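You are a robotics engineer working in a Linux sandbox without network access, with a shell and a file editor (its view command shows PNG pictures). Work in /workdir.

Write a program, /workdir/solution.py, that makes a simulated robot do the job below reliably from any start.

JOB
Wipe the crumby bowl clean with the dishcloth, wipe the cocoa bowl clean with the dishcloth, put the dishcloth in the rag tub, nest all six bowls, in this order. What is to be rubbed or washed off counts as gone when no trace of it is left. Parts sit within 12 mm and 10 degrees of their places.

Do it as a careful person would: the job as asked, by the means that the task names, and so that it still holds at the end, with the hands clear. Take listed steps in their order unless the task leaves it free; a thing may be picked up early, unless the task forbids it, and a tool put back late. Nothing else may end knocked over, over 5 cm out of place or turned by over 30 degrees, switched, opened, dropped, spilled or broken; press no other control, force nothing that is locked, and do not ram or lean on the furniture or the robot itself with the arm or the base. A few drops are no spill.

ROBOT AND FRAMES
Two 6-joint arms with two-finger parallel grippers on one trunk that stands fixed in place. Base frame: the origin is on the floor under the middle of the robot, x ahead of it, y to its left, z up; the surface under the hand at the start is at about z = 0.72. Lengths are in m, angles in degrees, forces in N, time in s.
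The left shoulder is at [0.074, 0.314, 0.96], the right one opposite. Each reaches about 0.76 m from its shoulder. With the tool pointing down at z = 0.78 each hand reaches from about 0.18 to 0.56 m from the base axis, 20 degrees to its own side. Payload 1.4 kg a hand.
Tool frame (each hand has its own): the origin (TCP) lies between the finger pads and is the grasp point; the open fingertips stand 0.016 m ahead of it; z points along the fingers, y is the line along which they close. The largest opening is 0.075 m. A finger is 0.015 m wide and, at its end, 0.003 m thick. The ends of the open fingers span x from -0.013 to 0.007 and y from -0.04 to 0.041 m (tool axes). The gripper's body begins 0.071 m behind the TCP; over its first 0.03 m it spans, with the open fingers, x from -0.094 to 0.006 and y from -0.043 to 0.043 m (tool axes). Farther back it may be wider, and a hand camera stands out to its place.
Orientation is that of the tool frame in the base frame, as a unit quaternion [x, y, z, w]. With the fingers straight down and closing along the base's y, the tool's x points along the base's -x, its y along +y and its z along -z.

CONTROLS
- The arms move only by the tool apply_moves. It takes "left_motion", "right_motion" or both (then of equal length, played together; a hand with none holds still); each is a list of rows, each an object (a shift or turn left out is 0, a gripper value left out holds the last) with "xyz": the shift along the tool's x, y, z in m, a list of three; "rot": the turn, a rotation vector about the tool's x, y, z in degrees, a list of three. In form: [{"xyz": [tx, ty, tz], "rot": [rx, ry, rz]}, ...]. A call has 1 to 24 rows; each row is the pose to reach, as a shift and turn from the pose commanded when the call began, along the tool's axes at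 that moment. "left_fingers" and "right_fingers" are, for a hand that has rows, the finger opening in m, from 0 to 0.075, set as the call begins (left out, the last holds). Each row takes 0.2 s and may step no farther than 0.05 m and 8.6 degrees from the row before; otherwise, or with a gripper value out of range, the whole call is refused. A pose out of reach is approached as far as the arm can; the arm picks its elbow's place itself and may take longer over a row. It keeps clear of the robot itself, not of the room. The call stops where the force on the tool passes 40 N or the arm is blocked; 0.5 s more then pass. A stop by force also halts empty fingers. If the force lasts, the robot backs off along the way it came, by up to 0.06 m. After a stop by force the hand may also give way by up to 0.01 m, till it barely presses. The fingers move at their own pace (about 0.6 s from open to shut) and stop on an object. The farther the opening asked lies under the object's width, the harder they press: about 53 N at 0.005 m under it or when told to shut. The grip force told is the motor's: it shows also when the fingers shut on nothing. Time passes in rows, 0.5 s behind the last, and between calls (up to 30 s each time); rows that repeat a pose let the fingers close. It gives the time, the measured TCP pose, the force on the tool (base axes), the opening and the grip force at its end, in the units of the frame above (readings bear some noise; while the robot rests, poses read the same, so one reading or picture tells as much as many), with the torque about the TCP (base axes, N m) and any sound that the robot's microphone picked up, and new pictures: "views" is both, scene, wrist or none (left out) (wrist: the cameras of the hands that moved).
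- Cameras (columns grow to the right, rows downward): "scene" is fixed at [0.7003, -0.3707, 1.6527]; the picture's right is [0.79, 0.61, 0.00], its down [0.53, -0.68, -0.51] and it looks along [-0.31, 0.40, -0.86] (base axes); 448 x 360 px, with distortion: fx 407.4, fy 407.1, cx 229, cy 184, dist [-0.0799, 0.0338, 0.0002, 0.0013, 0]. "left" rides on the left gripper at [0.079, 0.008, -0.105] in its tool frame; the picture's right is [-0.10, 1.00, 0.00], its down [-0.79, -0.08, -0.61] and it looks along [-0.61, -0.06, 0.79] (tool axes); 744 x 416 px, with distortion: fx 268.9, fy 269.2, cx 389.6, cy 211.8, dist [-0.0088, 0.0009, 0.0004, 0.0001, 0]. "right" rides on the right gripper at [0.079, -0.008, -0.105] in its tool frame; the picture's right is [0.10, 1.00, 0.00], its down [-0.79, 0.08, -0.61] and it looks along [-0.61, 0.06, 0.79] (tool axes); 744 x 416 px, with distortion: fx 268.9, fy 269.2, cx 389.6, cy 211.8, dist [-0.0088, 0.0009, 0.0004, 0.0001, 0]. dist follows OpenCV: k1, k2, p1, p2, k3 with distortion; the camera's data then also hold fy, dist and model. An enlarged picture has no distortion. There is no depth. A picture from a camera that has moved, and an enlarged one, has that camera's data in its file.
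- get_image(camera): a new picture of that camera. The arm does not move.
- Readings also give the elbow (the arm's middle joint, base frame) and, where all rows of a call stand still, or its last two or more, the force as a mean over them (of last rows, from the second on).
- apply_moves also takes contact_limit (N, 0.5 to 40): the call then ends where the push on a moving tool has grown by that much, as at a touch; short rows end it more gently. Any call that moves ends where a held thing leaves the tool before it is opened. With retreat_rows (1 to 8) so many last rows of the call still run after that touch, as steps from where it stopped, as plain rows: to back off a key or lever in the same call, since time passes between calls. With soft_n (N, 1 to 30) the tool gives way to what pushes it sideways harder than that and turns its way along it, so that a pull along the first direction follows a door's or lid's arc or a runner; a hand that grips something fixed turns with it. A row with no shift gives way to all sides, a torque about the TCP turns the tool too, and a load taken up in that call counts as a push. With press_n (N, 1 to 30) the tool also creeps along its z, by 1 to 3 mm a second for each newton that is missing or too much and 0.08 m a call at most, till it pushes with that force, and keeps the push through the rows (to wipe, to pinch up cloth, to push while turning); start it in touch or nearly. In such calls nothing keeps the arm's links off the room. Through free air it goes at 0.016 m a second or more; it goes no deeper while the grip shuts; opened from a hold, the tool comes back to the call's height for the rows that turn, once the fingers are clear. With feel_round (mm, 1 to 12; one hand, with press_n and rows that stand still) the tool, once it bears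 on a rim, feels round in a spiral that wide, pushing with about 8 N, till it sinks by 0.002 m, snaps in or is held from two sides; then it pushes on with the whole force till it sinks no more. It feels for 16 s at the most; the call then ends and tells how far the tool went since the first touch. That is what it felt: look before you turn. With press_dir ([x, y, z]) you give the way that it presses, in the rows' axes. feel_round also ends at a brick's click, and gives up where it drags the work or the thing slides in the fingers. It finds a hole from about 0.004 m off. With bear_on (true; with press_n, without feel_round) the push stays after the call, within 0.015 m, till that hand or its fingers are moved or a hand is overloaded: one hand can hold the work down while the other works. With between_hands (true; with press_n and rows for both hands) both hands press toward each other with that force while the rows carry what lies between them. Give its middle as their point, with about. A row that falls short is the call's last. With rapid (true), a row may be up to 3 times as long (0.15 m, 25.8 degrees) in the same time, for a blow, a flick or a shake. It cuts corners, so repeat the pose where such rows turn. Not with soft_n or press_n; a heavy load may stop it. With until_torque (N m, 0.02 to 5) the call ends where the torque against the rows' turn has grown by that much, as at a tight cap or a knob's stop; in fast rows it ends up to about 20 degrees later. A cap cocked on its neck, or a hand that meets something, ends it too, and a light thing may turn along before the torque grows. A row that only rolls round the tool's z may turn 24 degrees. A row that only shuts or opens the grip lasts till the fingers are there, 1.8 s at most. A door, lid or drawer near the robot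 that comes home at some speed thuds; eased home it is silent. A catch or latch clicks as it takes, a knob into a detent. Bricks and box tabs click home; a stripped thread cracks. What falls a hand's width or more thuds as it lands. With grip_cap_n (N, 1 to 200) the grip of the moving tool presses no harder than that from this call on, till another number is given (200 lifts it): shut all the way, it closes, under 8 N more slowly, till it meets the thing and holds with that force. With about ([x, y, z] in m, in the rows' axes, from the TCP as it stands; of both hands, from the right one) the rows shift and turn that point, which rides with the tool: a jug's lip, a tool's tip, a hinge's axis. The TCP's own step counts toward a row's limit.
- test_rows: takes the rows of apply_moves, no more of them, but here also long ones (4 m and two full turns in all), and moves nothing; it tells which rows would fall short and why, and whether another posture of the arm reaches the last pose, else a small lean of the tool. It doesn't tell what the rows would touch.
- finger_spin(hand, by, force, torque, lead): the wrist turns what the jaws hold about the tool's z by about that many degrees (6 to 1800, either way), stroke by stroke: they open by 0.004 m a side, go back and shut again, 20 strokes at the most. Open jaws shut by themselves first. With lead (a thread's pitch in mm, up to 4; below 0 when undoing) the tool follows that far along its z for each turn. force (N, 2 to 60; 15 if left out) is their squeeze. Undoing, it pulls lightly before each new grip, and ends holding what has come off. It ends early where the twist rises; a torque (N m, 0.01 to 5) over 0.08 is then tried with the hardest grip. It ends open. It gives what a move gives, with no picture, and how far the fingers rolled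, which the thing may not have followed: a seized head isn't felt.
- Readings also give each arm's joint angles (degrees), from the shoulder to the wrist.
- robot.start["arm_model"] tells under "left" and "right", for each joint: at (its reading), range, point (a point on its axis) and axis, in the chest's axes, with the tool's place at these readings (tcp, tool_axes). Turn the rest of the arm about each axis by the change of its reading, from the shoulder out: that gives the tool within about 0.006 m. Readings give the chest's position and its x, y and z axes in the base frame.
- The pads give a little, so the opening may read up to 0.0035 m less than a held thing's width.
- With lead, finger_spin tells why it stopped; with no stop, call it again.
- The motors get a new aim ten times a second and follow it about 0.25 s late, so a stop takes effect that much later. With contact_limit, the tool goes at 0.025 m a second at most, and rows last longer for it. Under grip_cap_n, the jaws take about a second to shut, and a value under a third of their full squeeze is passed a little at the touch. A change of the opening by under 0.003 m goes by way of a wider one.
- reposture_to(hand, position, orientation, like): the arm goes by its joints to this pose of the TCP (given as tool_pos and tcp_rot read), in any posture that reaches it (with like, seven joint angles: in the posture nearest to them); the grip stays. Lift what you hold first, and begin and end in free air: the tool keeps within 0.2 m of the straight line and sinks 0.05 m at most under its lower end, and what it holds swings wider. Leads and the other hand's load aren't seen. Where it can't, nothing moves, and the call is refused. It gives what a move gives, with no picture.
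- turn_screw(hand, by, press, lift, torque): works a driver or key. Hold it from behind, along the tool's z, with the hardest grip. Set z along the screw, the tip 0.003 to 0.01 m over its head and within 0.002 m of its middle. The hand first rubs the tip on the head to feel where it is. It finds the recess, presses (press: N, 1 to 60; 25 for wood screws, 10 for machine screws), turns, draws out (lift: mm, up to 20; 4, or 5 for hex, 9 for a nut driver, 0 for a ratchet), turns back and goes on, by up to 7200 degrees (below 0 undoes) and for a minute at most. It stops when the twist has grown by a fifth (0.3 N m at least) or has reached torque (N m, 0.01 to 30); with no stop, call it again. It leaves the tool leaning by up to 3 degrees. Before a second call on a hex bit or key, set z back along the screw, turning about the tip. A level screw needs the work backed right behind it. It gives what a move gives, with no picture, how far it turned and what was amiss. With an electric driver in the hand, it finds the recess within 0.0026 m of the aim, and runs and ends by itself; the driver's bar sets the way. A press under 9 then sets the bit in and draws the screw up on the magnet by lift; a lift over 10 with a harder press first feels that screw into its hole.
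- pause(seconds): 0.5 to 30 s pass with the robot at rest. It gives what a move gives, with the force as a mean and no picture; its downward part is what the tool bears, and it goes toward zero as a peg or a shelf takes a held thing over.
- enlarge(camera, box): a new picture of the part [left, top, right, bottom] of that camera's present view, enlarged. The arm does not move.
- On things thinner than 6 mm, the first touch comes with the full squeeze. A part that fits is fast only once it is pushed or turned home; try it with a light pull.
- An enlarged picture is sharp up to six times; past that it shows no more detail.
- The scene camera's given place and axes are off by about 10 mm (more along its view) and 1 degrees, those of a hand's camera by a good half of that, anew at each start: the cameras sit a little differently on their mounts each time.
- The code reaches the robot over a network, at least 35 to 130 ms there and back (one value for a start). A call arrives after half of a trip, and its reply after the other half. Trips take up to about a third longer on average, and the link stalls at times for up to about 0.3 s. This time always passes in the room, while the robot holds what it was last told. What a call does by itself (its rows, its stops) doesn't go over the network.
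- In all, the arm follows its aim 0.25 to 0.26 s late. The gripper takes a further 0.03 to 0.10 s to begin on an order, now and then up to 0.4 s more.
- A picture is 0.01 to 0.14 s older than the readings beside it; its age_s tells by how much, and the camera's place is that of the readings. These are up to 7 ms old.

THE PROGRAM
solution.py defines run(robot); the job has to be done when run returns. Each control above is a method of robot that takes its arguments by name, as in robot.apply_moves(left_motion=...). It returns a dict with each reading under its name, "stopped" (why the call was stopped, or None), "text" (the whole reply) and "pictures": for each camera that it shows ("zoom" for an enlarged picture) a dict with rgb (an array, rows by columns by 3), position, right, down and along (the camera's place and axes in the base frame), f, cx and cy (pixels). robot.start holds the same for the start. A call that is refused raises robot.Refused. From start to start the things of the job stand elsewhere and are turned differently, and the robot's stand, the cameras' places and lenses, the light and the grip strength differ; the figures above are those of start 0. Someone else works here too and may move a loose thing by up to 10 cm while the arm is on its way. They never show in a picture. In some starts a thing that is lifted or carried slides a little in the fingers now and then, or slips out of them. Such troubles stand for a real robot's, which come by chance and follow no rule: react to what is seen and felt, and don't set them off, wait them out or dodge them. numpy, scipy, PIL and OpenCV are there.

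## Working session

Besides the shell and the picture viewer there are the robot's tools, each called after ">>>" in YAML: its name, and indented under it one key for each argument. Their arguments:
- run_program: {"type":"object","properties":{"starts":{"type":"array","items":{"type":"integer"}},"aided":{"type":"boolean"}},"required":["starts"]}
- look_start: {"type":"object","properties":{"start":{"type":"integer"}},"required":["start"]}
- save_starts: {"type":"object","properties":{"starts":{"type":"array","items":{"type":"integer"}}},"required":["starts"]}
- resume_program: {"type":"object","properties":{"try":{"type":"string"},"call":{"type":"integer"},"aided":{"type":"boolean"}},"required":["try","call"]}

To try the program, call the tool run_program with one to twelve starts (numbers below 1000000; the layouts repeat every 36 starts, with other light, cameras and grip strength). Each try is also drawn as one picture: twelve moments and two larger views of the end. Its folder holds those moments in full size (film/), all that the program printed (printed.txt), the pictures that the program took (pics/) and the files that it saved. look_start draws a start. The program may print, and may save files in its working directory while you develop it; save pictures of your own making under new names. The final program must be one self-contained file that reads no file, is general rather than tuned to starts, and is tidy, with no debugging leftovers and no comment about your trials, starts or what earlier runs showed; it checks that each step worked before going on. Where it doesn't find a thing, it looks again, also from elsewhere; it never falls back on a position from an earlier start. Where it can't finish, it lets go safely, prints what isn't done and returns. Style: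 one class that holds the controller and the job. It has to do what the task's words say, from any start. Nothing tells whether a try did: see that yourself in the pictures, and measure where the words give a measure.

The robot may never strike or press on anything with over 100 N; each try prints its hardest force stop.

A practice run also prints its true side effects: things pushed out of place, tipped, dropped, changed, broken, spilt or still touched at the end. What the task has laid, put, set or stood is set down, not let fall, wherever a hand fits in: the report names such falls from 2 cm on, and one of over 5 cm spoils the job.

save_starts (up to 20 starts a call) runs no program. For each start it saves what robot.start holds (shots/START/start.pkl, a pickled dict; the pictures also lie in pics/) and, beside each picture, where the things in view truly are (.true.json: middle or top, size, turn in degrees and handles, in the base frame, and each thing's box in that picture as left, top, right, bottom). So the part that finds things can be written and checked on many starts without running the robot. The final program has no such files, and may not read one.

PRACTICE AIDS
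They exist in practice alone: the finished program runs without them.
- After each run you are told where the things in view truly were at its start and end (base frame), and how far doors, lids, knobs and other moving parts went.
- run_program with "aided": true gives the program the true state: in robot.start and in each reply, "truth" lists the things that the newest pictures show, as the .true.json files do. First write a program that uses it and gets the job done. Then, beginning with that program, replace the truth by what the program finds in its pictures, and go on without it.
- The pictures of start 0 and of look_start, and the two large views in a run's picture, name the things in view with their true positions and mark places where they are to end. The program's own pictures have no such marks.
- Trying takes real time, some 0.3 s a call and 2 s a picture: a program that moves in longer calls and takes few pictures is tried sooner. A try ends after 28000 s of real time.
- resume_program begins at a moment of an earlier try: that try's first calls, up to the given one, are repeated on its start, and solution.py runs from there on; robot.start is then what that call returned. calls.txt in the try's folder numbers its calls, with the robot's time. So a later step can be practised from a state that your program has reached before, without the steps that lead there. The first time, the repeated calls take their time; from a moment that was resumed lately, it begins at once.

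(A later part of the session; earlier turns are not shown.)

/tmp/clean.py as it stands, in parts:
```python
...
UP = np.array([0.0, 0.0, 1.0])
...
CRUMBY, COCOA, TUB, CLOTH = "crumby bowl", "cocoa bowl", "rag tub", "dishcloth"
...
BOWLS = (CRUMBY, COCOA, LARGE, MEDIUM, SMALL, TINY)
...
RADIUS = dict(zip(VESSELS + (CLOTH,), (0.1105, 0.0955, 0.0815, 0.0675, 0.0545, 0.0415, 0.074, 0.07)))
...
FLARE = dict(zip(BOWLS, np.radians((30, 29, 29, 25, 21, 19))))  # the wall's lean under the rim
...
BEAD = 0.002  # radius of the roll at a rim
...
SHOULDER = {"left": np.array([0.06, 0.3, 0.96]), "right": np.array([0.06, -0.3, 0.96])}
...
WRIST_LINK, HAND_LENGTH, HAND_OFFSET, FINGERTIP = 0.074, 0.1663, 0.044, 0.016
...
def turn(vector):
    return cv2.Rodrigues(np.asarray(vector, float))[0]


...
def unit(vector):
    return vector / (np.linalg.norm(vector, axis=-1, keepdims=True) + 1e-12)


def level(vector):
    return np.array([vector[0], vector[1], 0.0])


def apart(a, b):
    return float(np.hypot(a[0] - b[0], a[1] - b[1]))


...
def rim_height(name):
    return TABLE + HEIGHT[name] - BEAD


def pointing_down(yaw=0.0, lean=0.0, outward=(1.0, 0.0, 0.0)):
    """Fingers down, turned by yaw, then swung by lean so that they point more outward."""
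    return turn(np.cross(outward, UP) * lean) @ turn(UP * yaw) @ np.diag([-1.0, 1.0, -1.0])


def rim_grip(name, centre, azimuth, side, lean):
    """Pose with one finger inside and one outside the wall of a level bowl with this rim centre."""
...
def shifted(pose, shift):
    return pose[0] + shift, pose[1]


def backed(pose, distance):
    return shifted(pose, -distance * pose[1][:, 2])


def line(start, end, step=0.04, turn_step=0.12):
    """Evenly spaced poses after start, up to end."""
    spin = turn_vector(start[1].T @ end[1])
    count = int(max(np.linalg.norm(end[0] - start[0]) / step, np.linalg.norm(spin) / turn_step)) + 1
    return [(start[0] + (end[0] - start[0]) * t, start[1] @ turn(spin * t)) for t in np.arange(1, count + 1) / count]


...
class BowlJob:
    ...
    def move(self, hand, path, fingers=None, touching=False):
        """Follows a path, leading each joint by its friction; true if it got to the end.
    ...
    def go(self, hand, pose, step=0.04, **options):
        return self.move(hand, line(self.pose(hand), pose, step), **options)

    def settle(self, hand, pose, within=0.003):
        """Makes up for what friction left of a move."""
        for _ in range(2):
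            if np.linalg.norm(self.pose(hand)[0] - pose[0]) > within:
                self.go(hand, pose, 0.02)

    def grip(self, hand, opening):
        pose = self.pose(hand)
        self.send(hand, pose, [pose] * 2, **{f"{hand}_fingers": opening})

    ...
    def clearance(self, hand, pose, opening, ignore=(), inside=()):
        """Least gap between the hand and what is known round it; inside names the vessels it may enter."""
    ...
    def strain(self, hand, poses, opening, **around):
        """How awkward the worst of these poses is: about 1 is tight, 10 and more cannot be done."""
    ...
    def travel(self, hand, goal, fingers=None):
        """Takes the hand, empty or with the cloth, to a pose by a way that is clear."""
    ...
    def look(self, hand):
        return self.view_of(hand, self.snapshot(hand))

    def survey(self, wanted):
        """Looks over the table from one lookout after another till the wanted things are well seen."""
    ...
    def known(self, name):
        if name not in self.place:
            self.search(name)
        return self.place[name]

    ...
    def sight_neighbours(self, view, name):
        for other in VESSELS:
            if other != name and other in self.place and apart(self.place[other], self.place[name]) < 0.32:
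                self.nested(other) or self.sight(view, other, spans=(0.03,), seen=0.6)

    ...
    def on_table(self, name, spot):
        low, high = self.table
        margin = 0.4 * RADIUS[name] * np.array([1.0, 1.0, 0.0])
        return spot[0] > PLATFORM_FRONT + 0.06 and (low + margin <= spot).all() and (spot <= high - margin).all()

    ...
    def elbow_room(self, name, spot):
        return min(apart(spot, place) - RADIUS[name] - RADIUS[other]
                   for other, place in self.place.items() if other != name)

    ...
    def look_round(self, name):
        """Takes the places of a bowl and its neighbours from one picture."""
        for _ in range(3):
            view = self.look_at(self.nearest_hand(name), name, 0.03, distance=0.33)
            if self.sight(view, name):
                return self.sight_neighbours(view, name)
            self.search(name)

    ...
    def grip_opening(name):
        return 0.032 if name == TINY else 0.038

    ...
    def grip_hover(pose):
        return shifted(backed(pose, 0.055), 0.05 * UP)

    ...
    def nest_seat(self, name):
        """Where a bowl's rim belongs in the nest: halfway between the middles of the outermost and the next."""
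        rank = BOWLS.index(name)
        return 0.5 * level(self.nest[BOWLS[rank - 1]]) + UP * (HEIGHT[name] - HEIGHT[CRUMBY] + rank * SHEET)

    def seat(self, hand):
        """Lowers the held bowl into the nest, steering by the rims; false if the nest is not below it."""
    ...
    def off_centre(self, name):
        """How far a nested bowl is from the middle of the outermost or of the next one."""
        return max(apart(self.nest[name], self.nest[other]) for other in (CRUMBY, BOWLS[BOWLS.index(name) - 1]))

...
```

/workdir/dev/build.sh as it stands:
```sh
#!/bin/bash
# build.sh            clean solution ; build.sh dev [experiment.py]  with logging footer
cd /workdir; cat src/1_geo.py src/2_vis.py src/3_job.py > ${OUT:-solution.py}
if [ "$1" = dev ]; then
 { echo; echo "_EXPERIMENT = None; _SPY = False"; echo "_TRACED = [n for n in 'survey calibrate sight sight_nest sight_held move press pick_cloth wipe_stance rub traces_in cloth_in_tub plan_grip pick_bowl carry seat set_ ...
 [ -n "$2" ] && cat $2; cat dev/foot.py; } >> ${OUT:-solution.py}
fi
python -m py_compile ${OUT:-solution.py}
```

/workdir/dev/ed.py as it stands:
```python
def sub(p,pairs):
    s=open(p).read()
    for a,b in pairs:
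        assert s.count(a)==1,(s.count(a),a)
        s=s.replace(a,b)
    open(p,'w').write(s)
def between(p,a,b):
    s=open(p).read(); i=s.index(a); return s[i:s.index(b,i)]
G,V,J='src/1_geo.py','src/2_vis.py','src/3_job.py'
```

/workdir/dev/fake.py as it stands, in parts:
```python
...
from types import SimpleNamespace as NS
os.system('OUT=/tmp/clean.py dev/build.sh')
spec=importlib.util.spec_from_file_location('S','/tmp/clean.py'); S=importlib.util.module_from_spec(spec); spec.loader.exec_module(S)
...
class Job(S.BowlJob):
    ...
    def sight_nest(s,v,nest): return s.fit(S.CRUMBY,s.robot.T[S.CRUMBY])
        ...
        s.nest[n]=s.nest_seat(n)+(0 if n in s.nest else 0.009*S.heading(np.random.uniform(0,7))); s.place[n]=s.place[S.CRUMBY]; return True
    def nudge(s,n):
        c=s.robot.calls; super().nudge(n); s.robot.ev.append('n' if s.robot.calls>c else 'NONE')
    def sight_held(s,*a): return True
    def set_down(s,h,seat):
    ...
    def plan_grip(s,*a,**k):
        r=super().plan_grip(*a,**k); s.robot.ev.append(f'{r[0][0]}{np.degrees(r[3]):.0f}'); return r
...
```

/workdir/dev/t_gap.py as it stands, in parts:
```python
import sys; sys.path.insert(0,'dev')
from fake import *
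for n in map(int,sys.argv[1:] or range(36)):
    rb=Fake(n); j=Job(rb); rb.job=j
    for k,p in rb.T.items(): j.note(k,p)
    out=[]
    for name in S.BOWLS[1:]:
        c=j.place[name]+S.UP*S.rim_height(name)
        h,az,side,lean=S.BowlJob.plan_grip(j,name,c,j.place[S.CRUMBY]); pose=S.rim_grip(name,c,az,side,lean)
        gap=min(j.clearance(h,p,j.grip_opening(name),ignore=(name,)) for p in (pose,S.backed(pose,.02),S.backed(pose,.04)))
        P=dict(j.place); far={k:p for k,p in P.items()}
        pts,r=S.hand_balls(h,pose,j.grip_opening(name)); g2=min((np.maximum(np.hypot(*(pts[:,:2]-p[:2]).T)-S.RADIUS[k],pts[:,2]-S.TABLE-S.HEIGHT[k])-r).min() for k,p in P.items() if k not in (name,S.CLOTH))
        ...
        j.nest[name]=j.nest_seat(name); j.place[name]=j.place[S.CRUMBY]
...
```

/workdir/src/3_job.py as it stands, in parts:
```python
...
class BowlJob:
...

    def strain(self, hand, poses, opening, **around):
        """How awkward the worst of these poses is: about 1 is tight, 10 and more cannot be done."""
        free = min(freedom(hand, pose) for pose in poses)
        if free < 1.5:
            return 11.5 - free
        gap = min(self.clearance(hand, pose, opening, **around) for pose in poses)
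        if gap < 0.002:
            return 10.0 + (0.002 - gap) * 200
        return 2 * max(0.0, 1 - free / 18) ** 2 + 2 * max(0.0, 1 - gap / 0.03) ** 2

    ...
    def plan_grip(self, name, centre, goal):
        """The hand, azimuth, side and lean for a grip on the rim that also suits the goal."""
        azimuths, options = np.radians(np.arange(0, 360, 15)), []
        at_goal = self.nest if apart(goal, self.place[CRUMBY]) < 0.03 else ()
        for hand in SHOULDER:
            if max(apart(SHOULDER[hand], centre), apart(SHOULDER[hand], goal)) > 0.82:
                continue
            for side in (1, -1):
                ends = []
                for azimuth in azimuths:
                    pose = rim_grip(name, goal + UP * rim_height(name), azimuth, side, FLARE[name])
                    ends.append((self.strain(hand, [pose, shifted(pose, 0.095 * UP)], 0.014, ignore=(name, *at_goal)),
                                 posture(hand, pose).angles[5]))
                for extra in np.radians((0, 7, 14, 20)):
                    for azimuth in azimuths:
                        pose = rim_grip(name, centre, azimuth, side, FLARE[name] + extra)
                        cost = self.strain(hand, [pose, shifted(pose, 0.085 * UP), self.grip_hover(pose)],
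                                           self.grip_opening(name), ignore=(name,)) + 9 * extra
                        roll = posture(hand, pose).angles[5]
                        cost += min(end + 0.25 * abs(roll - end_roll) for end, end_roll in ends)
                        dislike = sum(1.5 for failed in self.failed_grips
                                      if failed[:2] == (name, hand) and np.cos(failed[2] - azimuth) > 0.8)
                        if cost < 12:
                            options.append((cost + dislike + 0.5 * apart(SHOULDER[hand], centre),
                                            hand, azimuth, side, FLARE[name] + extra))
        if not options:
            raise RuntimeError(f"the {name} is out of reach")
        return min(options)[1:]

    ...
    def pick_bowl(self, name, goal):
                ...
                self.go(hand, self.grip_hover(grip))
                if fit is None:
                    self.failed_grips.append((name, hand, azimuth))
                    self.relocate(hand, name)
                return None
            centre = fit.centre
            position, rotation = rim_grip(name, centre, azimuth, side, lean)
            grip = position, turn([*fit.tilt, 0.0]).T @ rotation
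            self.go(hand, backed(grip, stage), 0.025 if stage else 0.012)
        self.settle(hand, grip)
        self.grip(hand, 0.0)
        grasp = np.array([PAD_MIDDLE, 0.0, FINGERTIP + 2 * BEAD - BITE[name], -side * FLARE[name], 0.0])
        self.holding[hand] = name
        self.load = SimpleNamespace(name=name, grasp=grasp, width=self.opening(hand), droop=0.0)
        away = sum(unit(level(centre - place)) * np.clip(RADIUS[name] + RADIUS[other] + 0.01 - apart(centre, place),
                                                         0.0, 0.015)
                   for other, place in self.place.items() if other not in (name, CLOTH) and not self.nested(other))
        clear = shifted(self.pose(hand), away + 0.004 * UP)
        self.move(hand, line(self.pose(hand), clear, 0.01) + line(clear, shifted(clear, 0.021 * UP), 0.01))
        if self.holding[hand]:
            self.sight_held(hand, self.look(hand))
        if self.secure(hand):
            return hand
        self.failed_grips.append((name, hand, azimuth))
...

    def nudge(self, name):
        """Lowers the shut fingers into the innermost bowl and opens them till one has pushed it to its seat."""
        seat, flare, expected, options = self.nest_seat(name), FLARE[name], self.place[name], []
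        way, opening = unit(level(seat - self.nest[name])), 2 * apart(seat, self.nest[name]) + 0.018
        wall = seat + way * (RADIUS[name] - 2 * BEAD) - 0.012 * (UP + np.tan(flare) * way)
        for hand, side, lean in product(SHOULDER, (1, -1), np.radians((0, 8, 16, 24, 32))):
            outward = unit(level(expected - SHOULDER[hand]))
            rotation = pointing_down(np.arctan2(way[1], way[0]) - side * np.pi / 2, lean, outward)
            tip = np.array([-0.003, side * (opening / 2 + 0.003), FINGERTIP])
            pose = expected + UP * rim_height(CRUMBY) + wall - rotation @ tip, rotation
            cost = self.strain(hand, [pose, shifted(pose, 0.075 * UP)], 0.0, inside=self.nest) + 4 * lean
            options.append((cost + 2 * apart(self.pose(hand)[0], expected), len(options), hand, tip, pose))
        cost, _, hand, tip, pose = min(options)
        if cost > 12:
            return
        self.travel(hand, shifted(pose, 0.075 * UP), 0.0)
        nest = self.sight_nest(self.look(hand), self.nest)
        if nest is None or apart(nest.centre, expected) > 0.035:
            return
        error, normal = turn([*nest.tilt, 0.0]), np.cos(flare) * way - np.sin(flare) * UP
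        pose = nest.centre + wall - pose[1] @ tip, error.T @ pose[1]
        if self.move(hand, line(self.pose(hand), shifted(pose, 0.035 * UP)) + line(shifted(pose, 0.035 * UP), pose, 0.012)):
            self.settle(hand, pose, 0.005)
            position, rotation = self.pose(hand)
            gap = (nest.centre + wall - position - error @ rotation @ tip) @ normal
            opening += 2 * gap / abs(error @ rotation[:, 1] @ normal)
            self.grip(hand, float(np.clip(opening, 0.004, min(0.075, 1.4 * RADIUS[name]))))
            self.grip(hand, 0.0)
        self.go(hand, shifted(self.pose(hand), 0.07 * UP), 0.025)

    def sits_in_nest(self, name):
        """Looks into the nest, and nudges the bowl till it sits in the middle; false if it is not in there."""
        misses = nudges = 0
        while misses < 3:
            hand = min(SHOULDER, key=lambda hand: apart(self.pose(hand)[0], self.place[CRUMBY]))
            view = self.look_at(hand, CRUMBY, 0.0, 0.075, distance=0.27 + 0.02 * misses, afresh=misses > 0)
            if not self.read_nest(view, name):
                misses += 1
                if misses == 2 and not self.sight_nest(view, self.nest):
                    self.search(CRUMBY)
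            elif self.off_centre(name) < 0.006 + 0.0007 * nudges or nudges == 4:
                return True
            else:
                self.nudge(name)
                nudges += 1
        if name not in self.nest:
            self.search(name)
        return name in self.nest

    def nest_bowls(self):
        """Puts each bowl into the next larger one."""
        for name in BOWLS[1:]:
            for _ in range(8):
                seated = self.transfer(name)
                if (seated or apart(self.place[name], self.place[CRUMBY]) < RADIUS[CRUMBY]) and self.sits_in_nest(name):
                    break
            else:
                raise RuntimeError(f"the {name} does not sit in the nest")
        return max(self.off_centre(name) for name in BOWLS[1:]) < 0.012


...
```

View /workdir/dev/a.png

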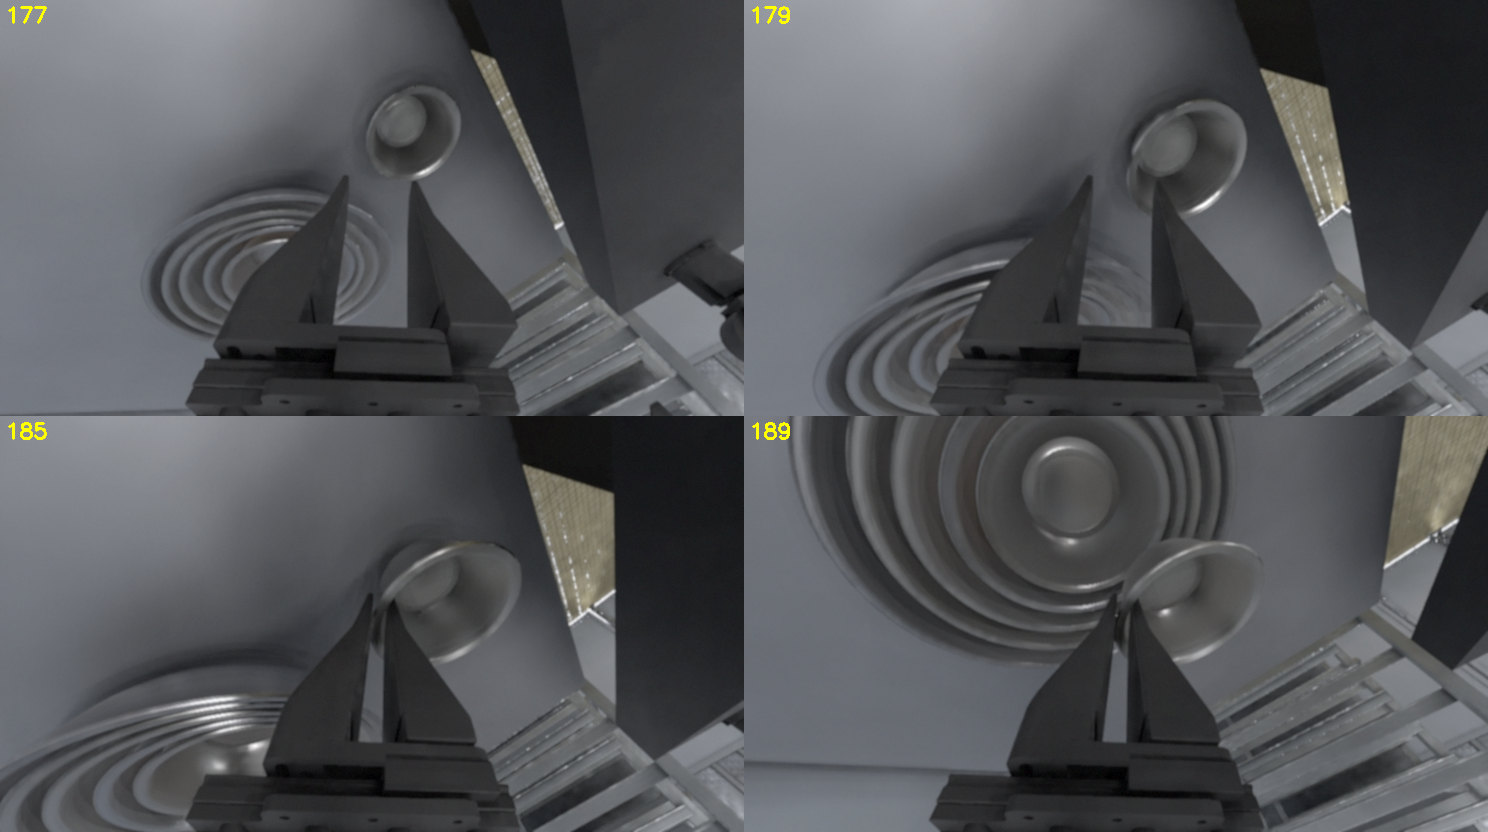

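```bash
cd /workdir
PYTHONPATH=dev python - <<'E'
from ed import *
sub(J,[
('''    def strain(self, hand, poses, opening, **around):
''','''    def strain(self, hand, poses, opening, care=2, **around):
'''),
("+ 2 * max(0.0, 1 - gap / 0.03) ** 2","+ care * max(0.0, 1 - gap / 0.03) ** 2"),
('''                                           self.grip_opening(name), ignore=(name,)) + 9 * extra''','''                                           self.grip_opening(name), care=5, ignore=(name,)) + 9 * extra'''),
('''            self.go(hand, backed(grip, stage), 0.025 if stage else 0.012)
        self.settle(hand, grip)
''','''            self.go(hand, backed(grip, stage), 0.025 if stage else 0.012)
        if self.pose(hand)[0][2] > grip[0][2] + 0.009:
            self.failed_grips.append((name, hand, azimuth))
            self.go(hand, self.grip_hover(grip), 0.025)
            self.look_round(name)
            return None
        self.settle(hand, grip)
'''),
(between(J,"    def nudge(self","    def sits_in_nest"),
'''    def nudge(self, name, seat):
        """Lowers the shut fingers into the innermost bowl and opens them till one has pushed it to this seat."""
        expected, flare, options = self.place[name], FLARE[name], []
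        way, opening = unit(level(seat - self.nest[name])), min(0.075, 2 * apart(seat, self.nest[name]) + 0.014)
        wall = seat + way * (RADIUS[name] - 3.5 * BEAD) - 0.012 * (UP + np.tan(flare) * way)
        for hand, side, lean in product(SHOULDER, (1, -1), np.radians((0, 8, 16, 24, 32))):
            outward = unit(level(expected - SHOULDER[hand]))
            rotation = pointing_down(np.arctan2(way[1], way[0]) - side * np.pi / 2, lean, outward)
            tip = np.array([-0.003, side * (opening / 2 + 0.003), FINGERTIP])
            pose = expected + UP * rim_height(CRUMBY) + wall - rotation @ tip, rotation
            cost = self.strain(hand, [pose, shifted(pose, 0.075 * UP)], 0.0, inside=self.nest) + 4 * lean
            options.append((cost + 2 * apart(self.pose(hand)[0], expected), len(options), hand, tip, pose))
        cost, _, hand, tip, pose = min(options)
        if cost > 12:
            return
        self.travel(hand, shifted(pose, 0.075 * UP), 0.0)
        nest = self.sight_nest(self.look(hand), self.nest)
        if nest is None or apart(nest.centre, expected) > 0.035:
            return
        error, normal = turn([*nest.tilt, 0.0]), np.cos(flare) * way - np.sin(flare) * UP
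        pose = nest.centre + wall - pose[1] @ tip, error.T @ pose[1]
        above = shifted(pose, 0.035 * UP)
        if self.move(hand, line(self.pose(hand), above) + line(above, pose, 0.012)):
            self.settle(hand, pose, 0.005)
            position, rotation = self.pose(hand)
            gap = (nest.centre + wall - position - error @ rotation @ tip) @ normal
            opening += 2 * gap / abs(error @ rotation[:, 1] @ normal)
            self.grip(hand, float(np.clip(opening, 0.004, min(0.075, 1.4 * RADIUS[name]))))
            self.grip(hand, 0.0)
        self.go(hand, shifted(self.pose(hand), 0.07 * UP), 0.025)

    def make_room(self):
        """Slides the outermost bowl, while it is empty, away from one that could hardly be gripped beside it."""
        for name in BOWLS[2:] * 2:
            here, centre = self.place[CRUMBY], self.known(name) + UP * rim_height(name)
            if apart(here, centre) > RADIUS[CRUMBY] + RADIUS[name] + 0.06:
                continue
            hand, *grip = self.plan_grip(name, centre, here)
            others = [other for other in self.place if other != CRUMBY]
            if self.clearance(hand, rim_grip(name, centre, *grip), self.grip_opening(name), ignore=others) < 0.022:
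                shift = max((0.03 * turn(UP * angle) @ unit(level(here - centre)) for angle in (0.0, -0.6, 0.6)),
                            key=lambda shift: self.elbow_room(CRUMBY, here + shift))
                if self.elbow_room(CRUMBY, here + shift) > 0.02 and self.on_table(CRUMBY, here + shift):
                    self.nudge(CRUMBY, shift)
                    self.look_round(CRUMBY)

'''),
('''            elif self.off_centre(name) < 0.006 + 0.0007 * nudges or nudges == 4:
                return True
            else:
                self.nudge(name)
''','''            elif self.off_centre(name) < 0.0065 + 0.0007 * nudges or nudges == 4:
                self.sight_neighbours(view, CRUMBY)
                return True
            else:
                self.nudge(name, self.nest_seat(name))
'''),
('''        """Puts each bowl into the next larger one."""
''','''        """Puts each bowl into the next larger one; true if all are then seen to sit in the middle."""
        self.make_room()
'''),
])
sub('dev/fake.py',[("""    def nudge(s,n):
        c=s.robot.calls; super().nudge(n); s.robot.ev.append('n' if s.robot.calls>c else 'NONE')
""","""    def nudge(s,n,seat):
        c=s.robot.calls; super().nudge(n,seat); s.robot.ev.append('nN'[n==S.CRUMBY] if s.robot.calls>c else 'NONE')
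        if n==S.CRUMBY and s.robot.calls>c: s.robot.T[n]=s.robot.T[n]+0.8*seat
""")])
sub('dev/t_gap.py',[("    out=[]\n","    j.mount={h:np.array([0.079,0,-0.105]) for h in S.SHOULDER}; j.survey([S.TUB]); j.make_room(); out=[''.join(e for e in rb.ev if e[0]=='N')]\n")])
sub('dev/build.sh',[(" nudge'"," nudge make_room'")])
E
OMP_NUM_THREADS=1 python dev/t_gap.py
```

```text
0  | coc r270-1 l29 g41/82 f36 | lar l255-1 l29 g17/23 f31 | med l135+1 l25 g38/98 f45 | sma l300-1 l21 g37/195 f53 | tin l 75+1 l19 g24/24 f37
1  | coc r165+1 l29 g32/68 f21 | lar l135+1 l29 g34/34 f20 | med l150+1 l25 g38/82 f56 | sma l210-1 l21 g37/244 f19 | tin r210+1 l19 g37/96 f40
2  | coc r225-1 l29 g42/214 f27 | lar l150+1 l29 g39/41 f21 | med l165-1 l45 g32/79 f11 | sma l210-1 l21 g37/177 f33 | tin r225-1 l19 g37/50 f33
3  | coc r240-1 l29 g21/172 f28 | lar l210-1 l29 g21/42 f36 | med l135+1 l25 g38/61 f58 | sma l225-1 l21 g25/171 f18 | tin r240+1 l19 g32/58 f19
4  | coc r240-1 l29 g24/135 f21 | lar l225-1 l29 g15/46 f29 | med l180-1 l25 g38/39 f30 | sma l255-1 l21 g37/145 f33 | tin l105+1 l19 g31/33 f38
5 N | coc r270-1 l29 g42/43 f39 | lar l270-1 l29 g23/23 f48 | med l195-1 l25 g38/45 f39 | sma l225+1 l21 g36/184 f20 | tin l 75+1 l19 g29/29 f42
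6  | coc r240-1 l29 g26/185 f25 | lar l210-1 l29 g23/57 f25 | med l180-1 l25 g38/38 f35 | sma l255-1 l21 g27/168 f29 | tin l 90+1 l19 g29/29 f51
7  | coc r210-1 l29 g36/139 f17 | lar l225-1 l29 g39/46 f27 | med l195+1 l25 g35/35 f29 | sma l255-1 l21 g37/126 f55 | tin l150+1 l19 g37/54 f29
8  | coc r225-1 l29 g42/179 f21 | lar l150+1 l29 g39/41 f33 | med l180+1 l45 g32/39 f15 | sma l210+1 l21 g35/153 f24 | tin l150-1 l19 g37/71 f37
9  | coc r210-1 l29 g42/193 f16 | lar l195-1 l29 g39/52 f26 | med l180-1 l25 g36/36 f41 | sma l210-1 l21 g37/190 f42 | tin l135-1 l19 g37/91 f30
10 N | coc r285-1 l29 g35/54 f40 | lar l 60+1 l29 g39/41 f43 | med l255-1 l25 g38/80 f27 | sma l300-1 l21 g37/189 f44 | tin l345+1 l19 g20/20 f35
11  | coc r270-1 l29 g42/67 f45 | lar l 60+1 l29 g29/29 f40 | med l120+1 l25 g38/88 f47 | sma l255-1 l21 g27/123 f31 | tin r285-1 l19 g23/23 f49
12 N | coc r270-1 l29 g42/75 f37 | lar l225-1 l29 g32/32 f31 | med l180+1 l25 g38/59 f28 | sma l210+1 l21 g35/179 f21 | tin r300-1 l19 g24/24 f53
13  | coc r210-1 l29 g42/146 f17 | lar l135+1 l29 g39/41 f25 | med l195-1 l25 g29/47 f31 | sma l210-1 l21 g37/154 f36 | tin r210+1 l19 g37/96 f36
14 NN | coc l 90+1 l29 g27/27 f55 | lar l105+1 l29 g33/33 f39 | med l180+1 l25 g38/44 f28 | sma l210-1 l21 g37/151 f35 | tin r300-1 l19 g29/29 f56
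15 NN | coc l 45+1 l29 g26/26 f26 | lar l 60+1 l29 g24/28 f25 | med l135+1 l25 g38/65 f60 | sma l285-1 l21 g37/149 f44 | tin l330+1 l19 g30/33 f36
16  | coc r270-1 l29 g42/71 f41 | lar l 75+1 l29 g30/30 f41 | med l135+1 l25 g36/136 f25 | sma l285-1 l21 g37/147 f40 | tin l 75+1 l19 g23/29 f42
17 NN | coc r285-1 l29 g21/21 f43 | lar l 45+1 l29 g30/30 f40 | med l120+1 l25 g38/77 f48 | sma l225-1 l21 g19/145 f20 | tin r 30-1 l19 g26/26 f33
18  | coc r240-1 l29 g30/151 f26 | lar l135+1 l29 g13/128 f18 | med l165-1 l32 g33/33 f21 | sma l240-1 l21 g37/93 f36 | tin l 90+1 l19 g29/29 f48
19  | coc r270-1 l29 g42/68 f45 | lar l 60+1 l29 g27/28 f40 | med l225-1 l25 g38/52 f42 | sma l270-1 l21 g28/123 f35 | tin r285-1 l19 g26/26 f48
20 N | coc r270-1 l29 g40/83 f44 | lar l 90+1 l29 g29/29 f38 | med l180+1 l25 g38/59 f18 | sma l210-1 l21 g37/149 f30 | tin r300-1 l19 g29/29 f47
21  | coc r270-1 l29 g33/33 f39 | lar l240-1 l29 g23/23 f37 | med l180+1 l25 g38/45 f34 | sma l210+1 l21 g18/161 f16 | tin l 60+1 l19 g25/25 f42
22  | coc r270-1 l29 g33/63 f48 | lar l 45+1 l29 g24/24 f33 | med l210-1 l25 g38/59 f55 | sma l240-1 l21 g23/106 f31 | tin l 75+1 l19 g26/29 f58
23 N | coc r285-1 l29 g40/41 f40 | lar l 60+1 l29 g25/25 f39 | med l255-1 l25 g38/80 f32 | sma l300-1 l21 g37/138 f40 | tin l330+1 l19 g18/18 f39
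24  | coc r210-1 l29 g42/162 f18 | lar l165+1 l29 g39/63 f22 | med l195-1 l25 g29/29 f39 | sma l255-1 l21 g37/138 f62 | tin l165-1 l19 g37/93 f18
25  | coc r225-1 l29 g18/153 f16 | lar l210-1 l29 g15/57 f33 | med l135+1 l25 g38/97 f36 | sma l225-1 l21 g25/178 f18 | tin r270-1 l19 g28/45 f41
26  | coc r240-1 l29 g36/180 f26 | lar l 75+1 l29 g39/58 f39 | med l135+1 l25 g38/44 f62 | sma l225-1 l21 g37/100 f34 | tin l 90+1 l19 g37/38 f43
27  | coc r210-1 l29 g42/184 f17 | lar l150+1 l29 g39/62 f36 | med l180+1 l25 g38/59 f23 | sma l240-1 l21 g37/144 f65 | tin l120+1 l19 g37/46 f40
28  | coc r165+1 l29 g35/50 f23 | lar l195-1 l29 g27/93 f22 | med l180+1 l25 g38/59 f23 | sma l210-1 l21 g37/225 f16 | tin r210+1 l19 g36/102 f34
29  | coc r240-1 l29 g21/150 f35 | lar r240-1 l29 g22/43 f38 | med l135+1 l25 g38/98 f36 | sma l225-1 l21 g32/170 f22 | tin r270-1 l19 g27/44 f36
30 N | coc l120+1 l29 g22/40 f36 | lar l135+1 l29 g5/29 f15 | med l180+1 l25 g38/59 f33 | sma l225-1 l21 g37/156 f21 | tin l105+1 l19 g27/58 f35
31 N | coc r285-1 l29 g29/53 f39 | lar l 60+1 l29 g36/36 f41 | med l180-1 l25 g38/45 f27 | sma l300-1 l21 g37/179 f40 | tin l  0+1 l19 g18/18 f39
32  | coc r270-1 l29 g42/89 f45 | lar l 60+1 l29 g29/29 f38 | med l120+1 l25 g38/68 f63 | sma l240-1 l21 g33/147 f26 | tin r285-1 l19 g23/29 f44
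33  | coc r240-1 l29 g19/177 f26 | lar l135+1 l29 g39/41 f27 | med l165-1 l25 g38/55 f22 | sma l210-1 l21 g37/181 f38 | tin r270-1 l19 g37/40 f46
34  | coc r225-1 l29 g18/174 f16 | lar r240+1 l29 g18/30 f31 | med l165-1 l25 g38/45 f26 | sma l210-1 l21 g37/176 f19 | tin r255-1 l19 g31/32 f47
35  | coc l135+1 l29 g37/37 f27 | lar l210-1 l29 g39/46 f21 | med l150+1 l25 g38/58 f25 | sma l210+1 l21 g35/225 f34 | tin l165-1 l19 g37/92 f33
```

```bash
cd /workdir && wc -l src/*.py && cat dev/build.sh
```

```text
  188 src/1_geo.py
  339 src/2_vis.py
 1089 src/3_job.py
 1616 total
#!/bin/bash
# build.sh            clean solution ; build.sh dev [experiment.py]  with logging footer
cd /workdir; cat src/1_geo.py src/2_vis.py src/3_job.py > ${OUT:-solution.py}
if [ "$1" = dev ]; then
 { echo; echo "_EXPERIMENT = None; _SPY = False"; echo "_TRACED = [n for n in 'survey calibrate sight sight_nest sight_held move press pick_cloth wipe_stance rub traces_in cloth_in_tub plan_grip pick_bowl carry seat set_down transfer sits_in_nest put_aside search relocate bring_within_reach seat_pose let_go secure stand sight_cloth wipe stow_cloth look_round read_nest nudge make_room'.split() if hasattr(BowlJob, n)]"
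 [ -n "$2" ] && cat $2; cat dev/foot.py; } >> ${OUT:-solution.py}
fi
python -m py_compile ${OUT:-solution.py}
```

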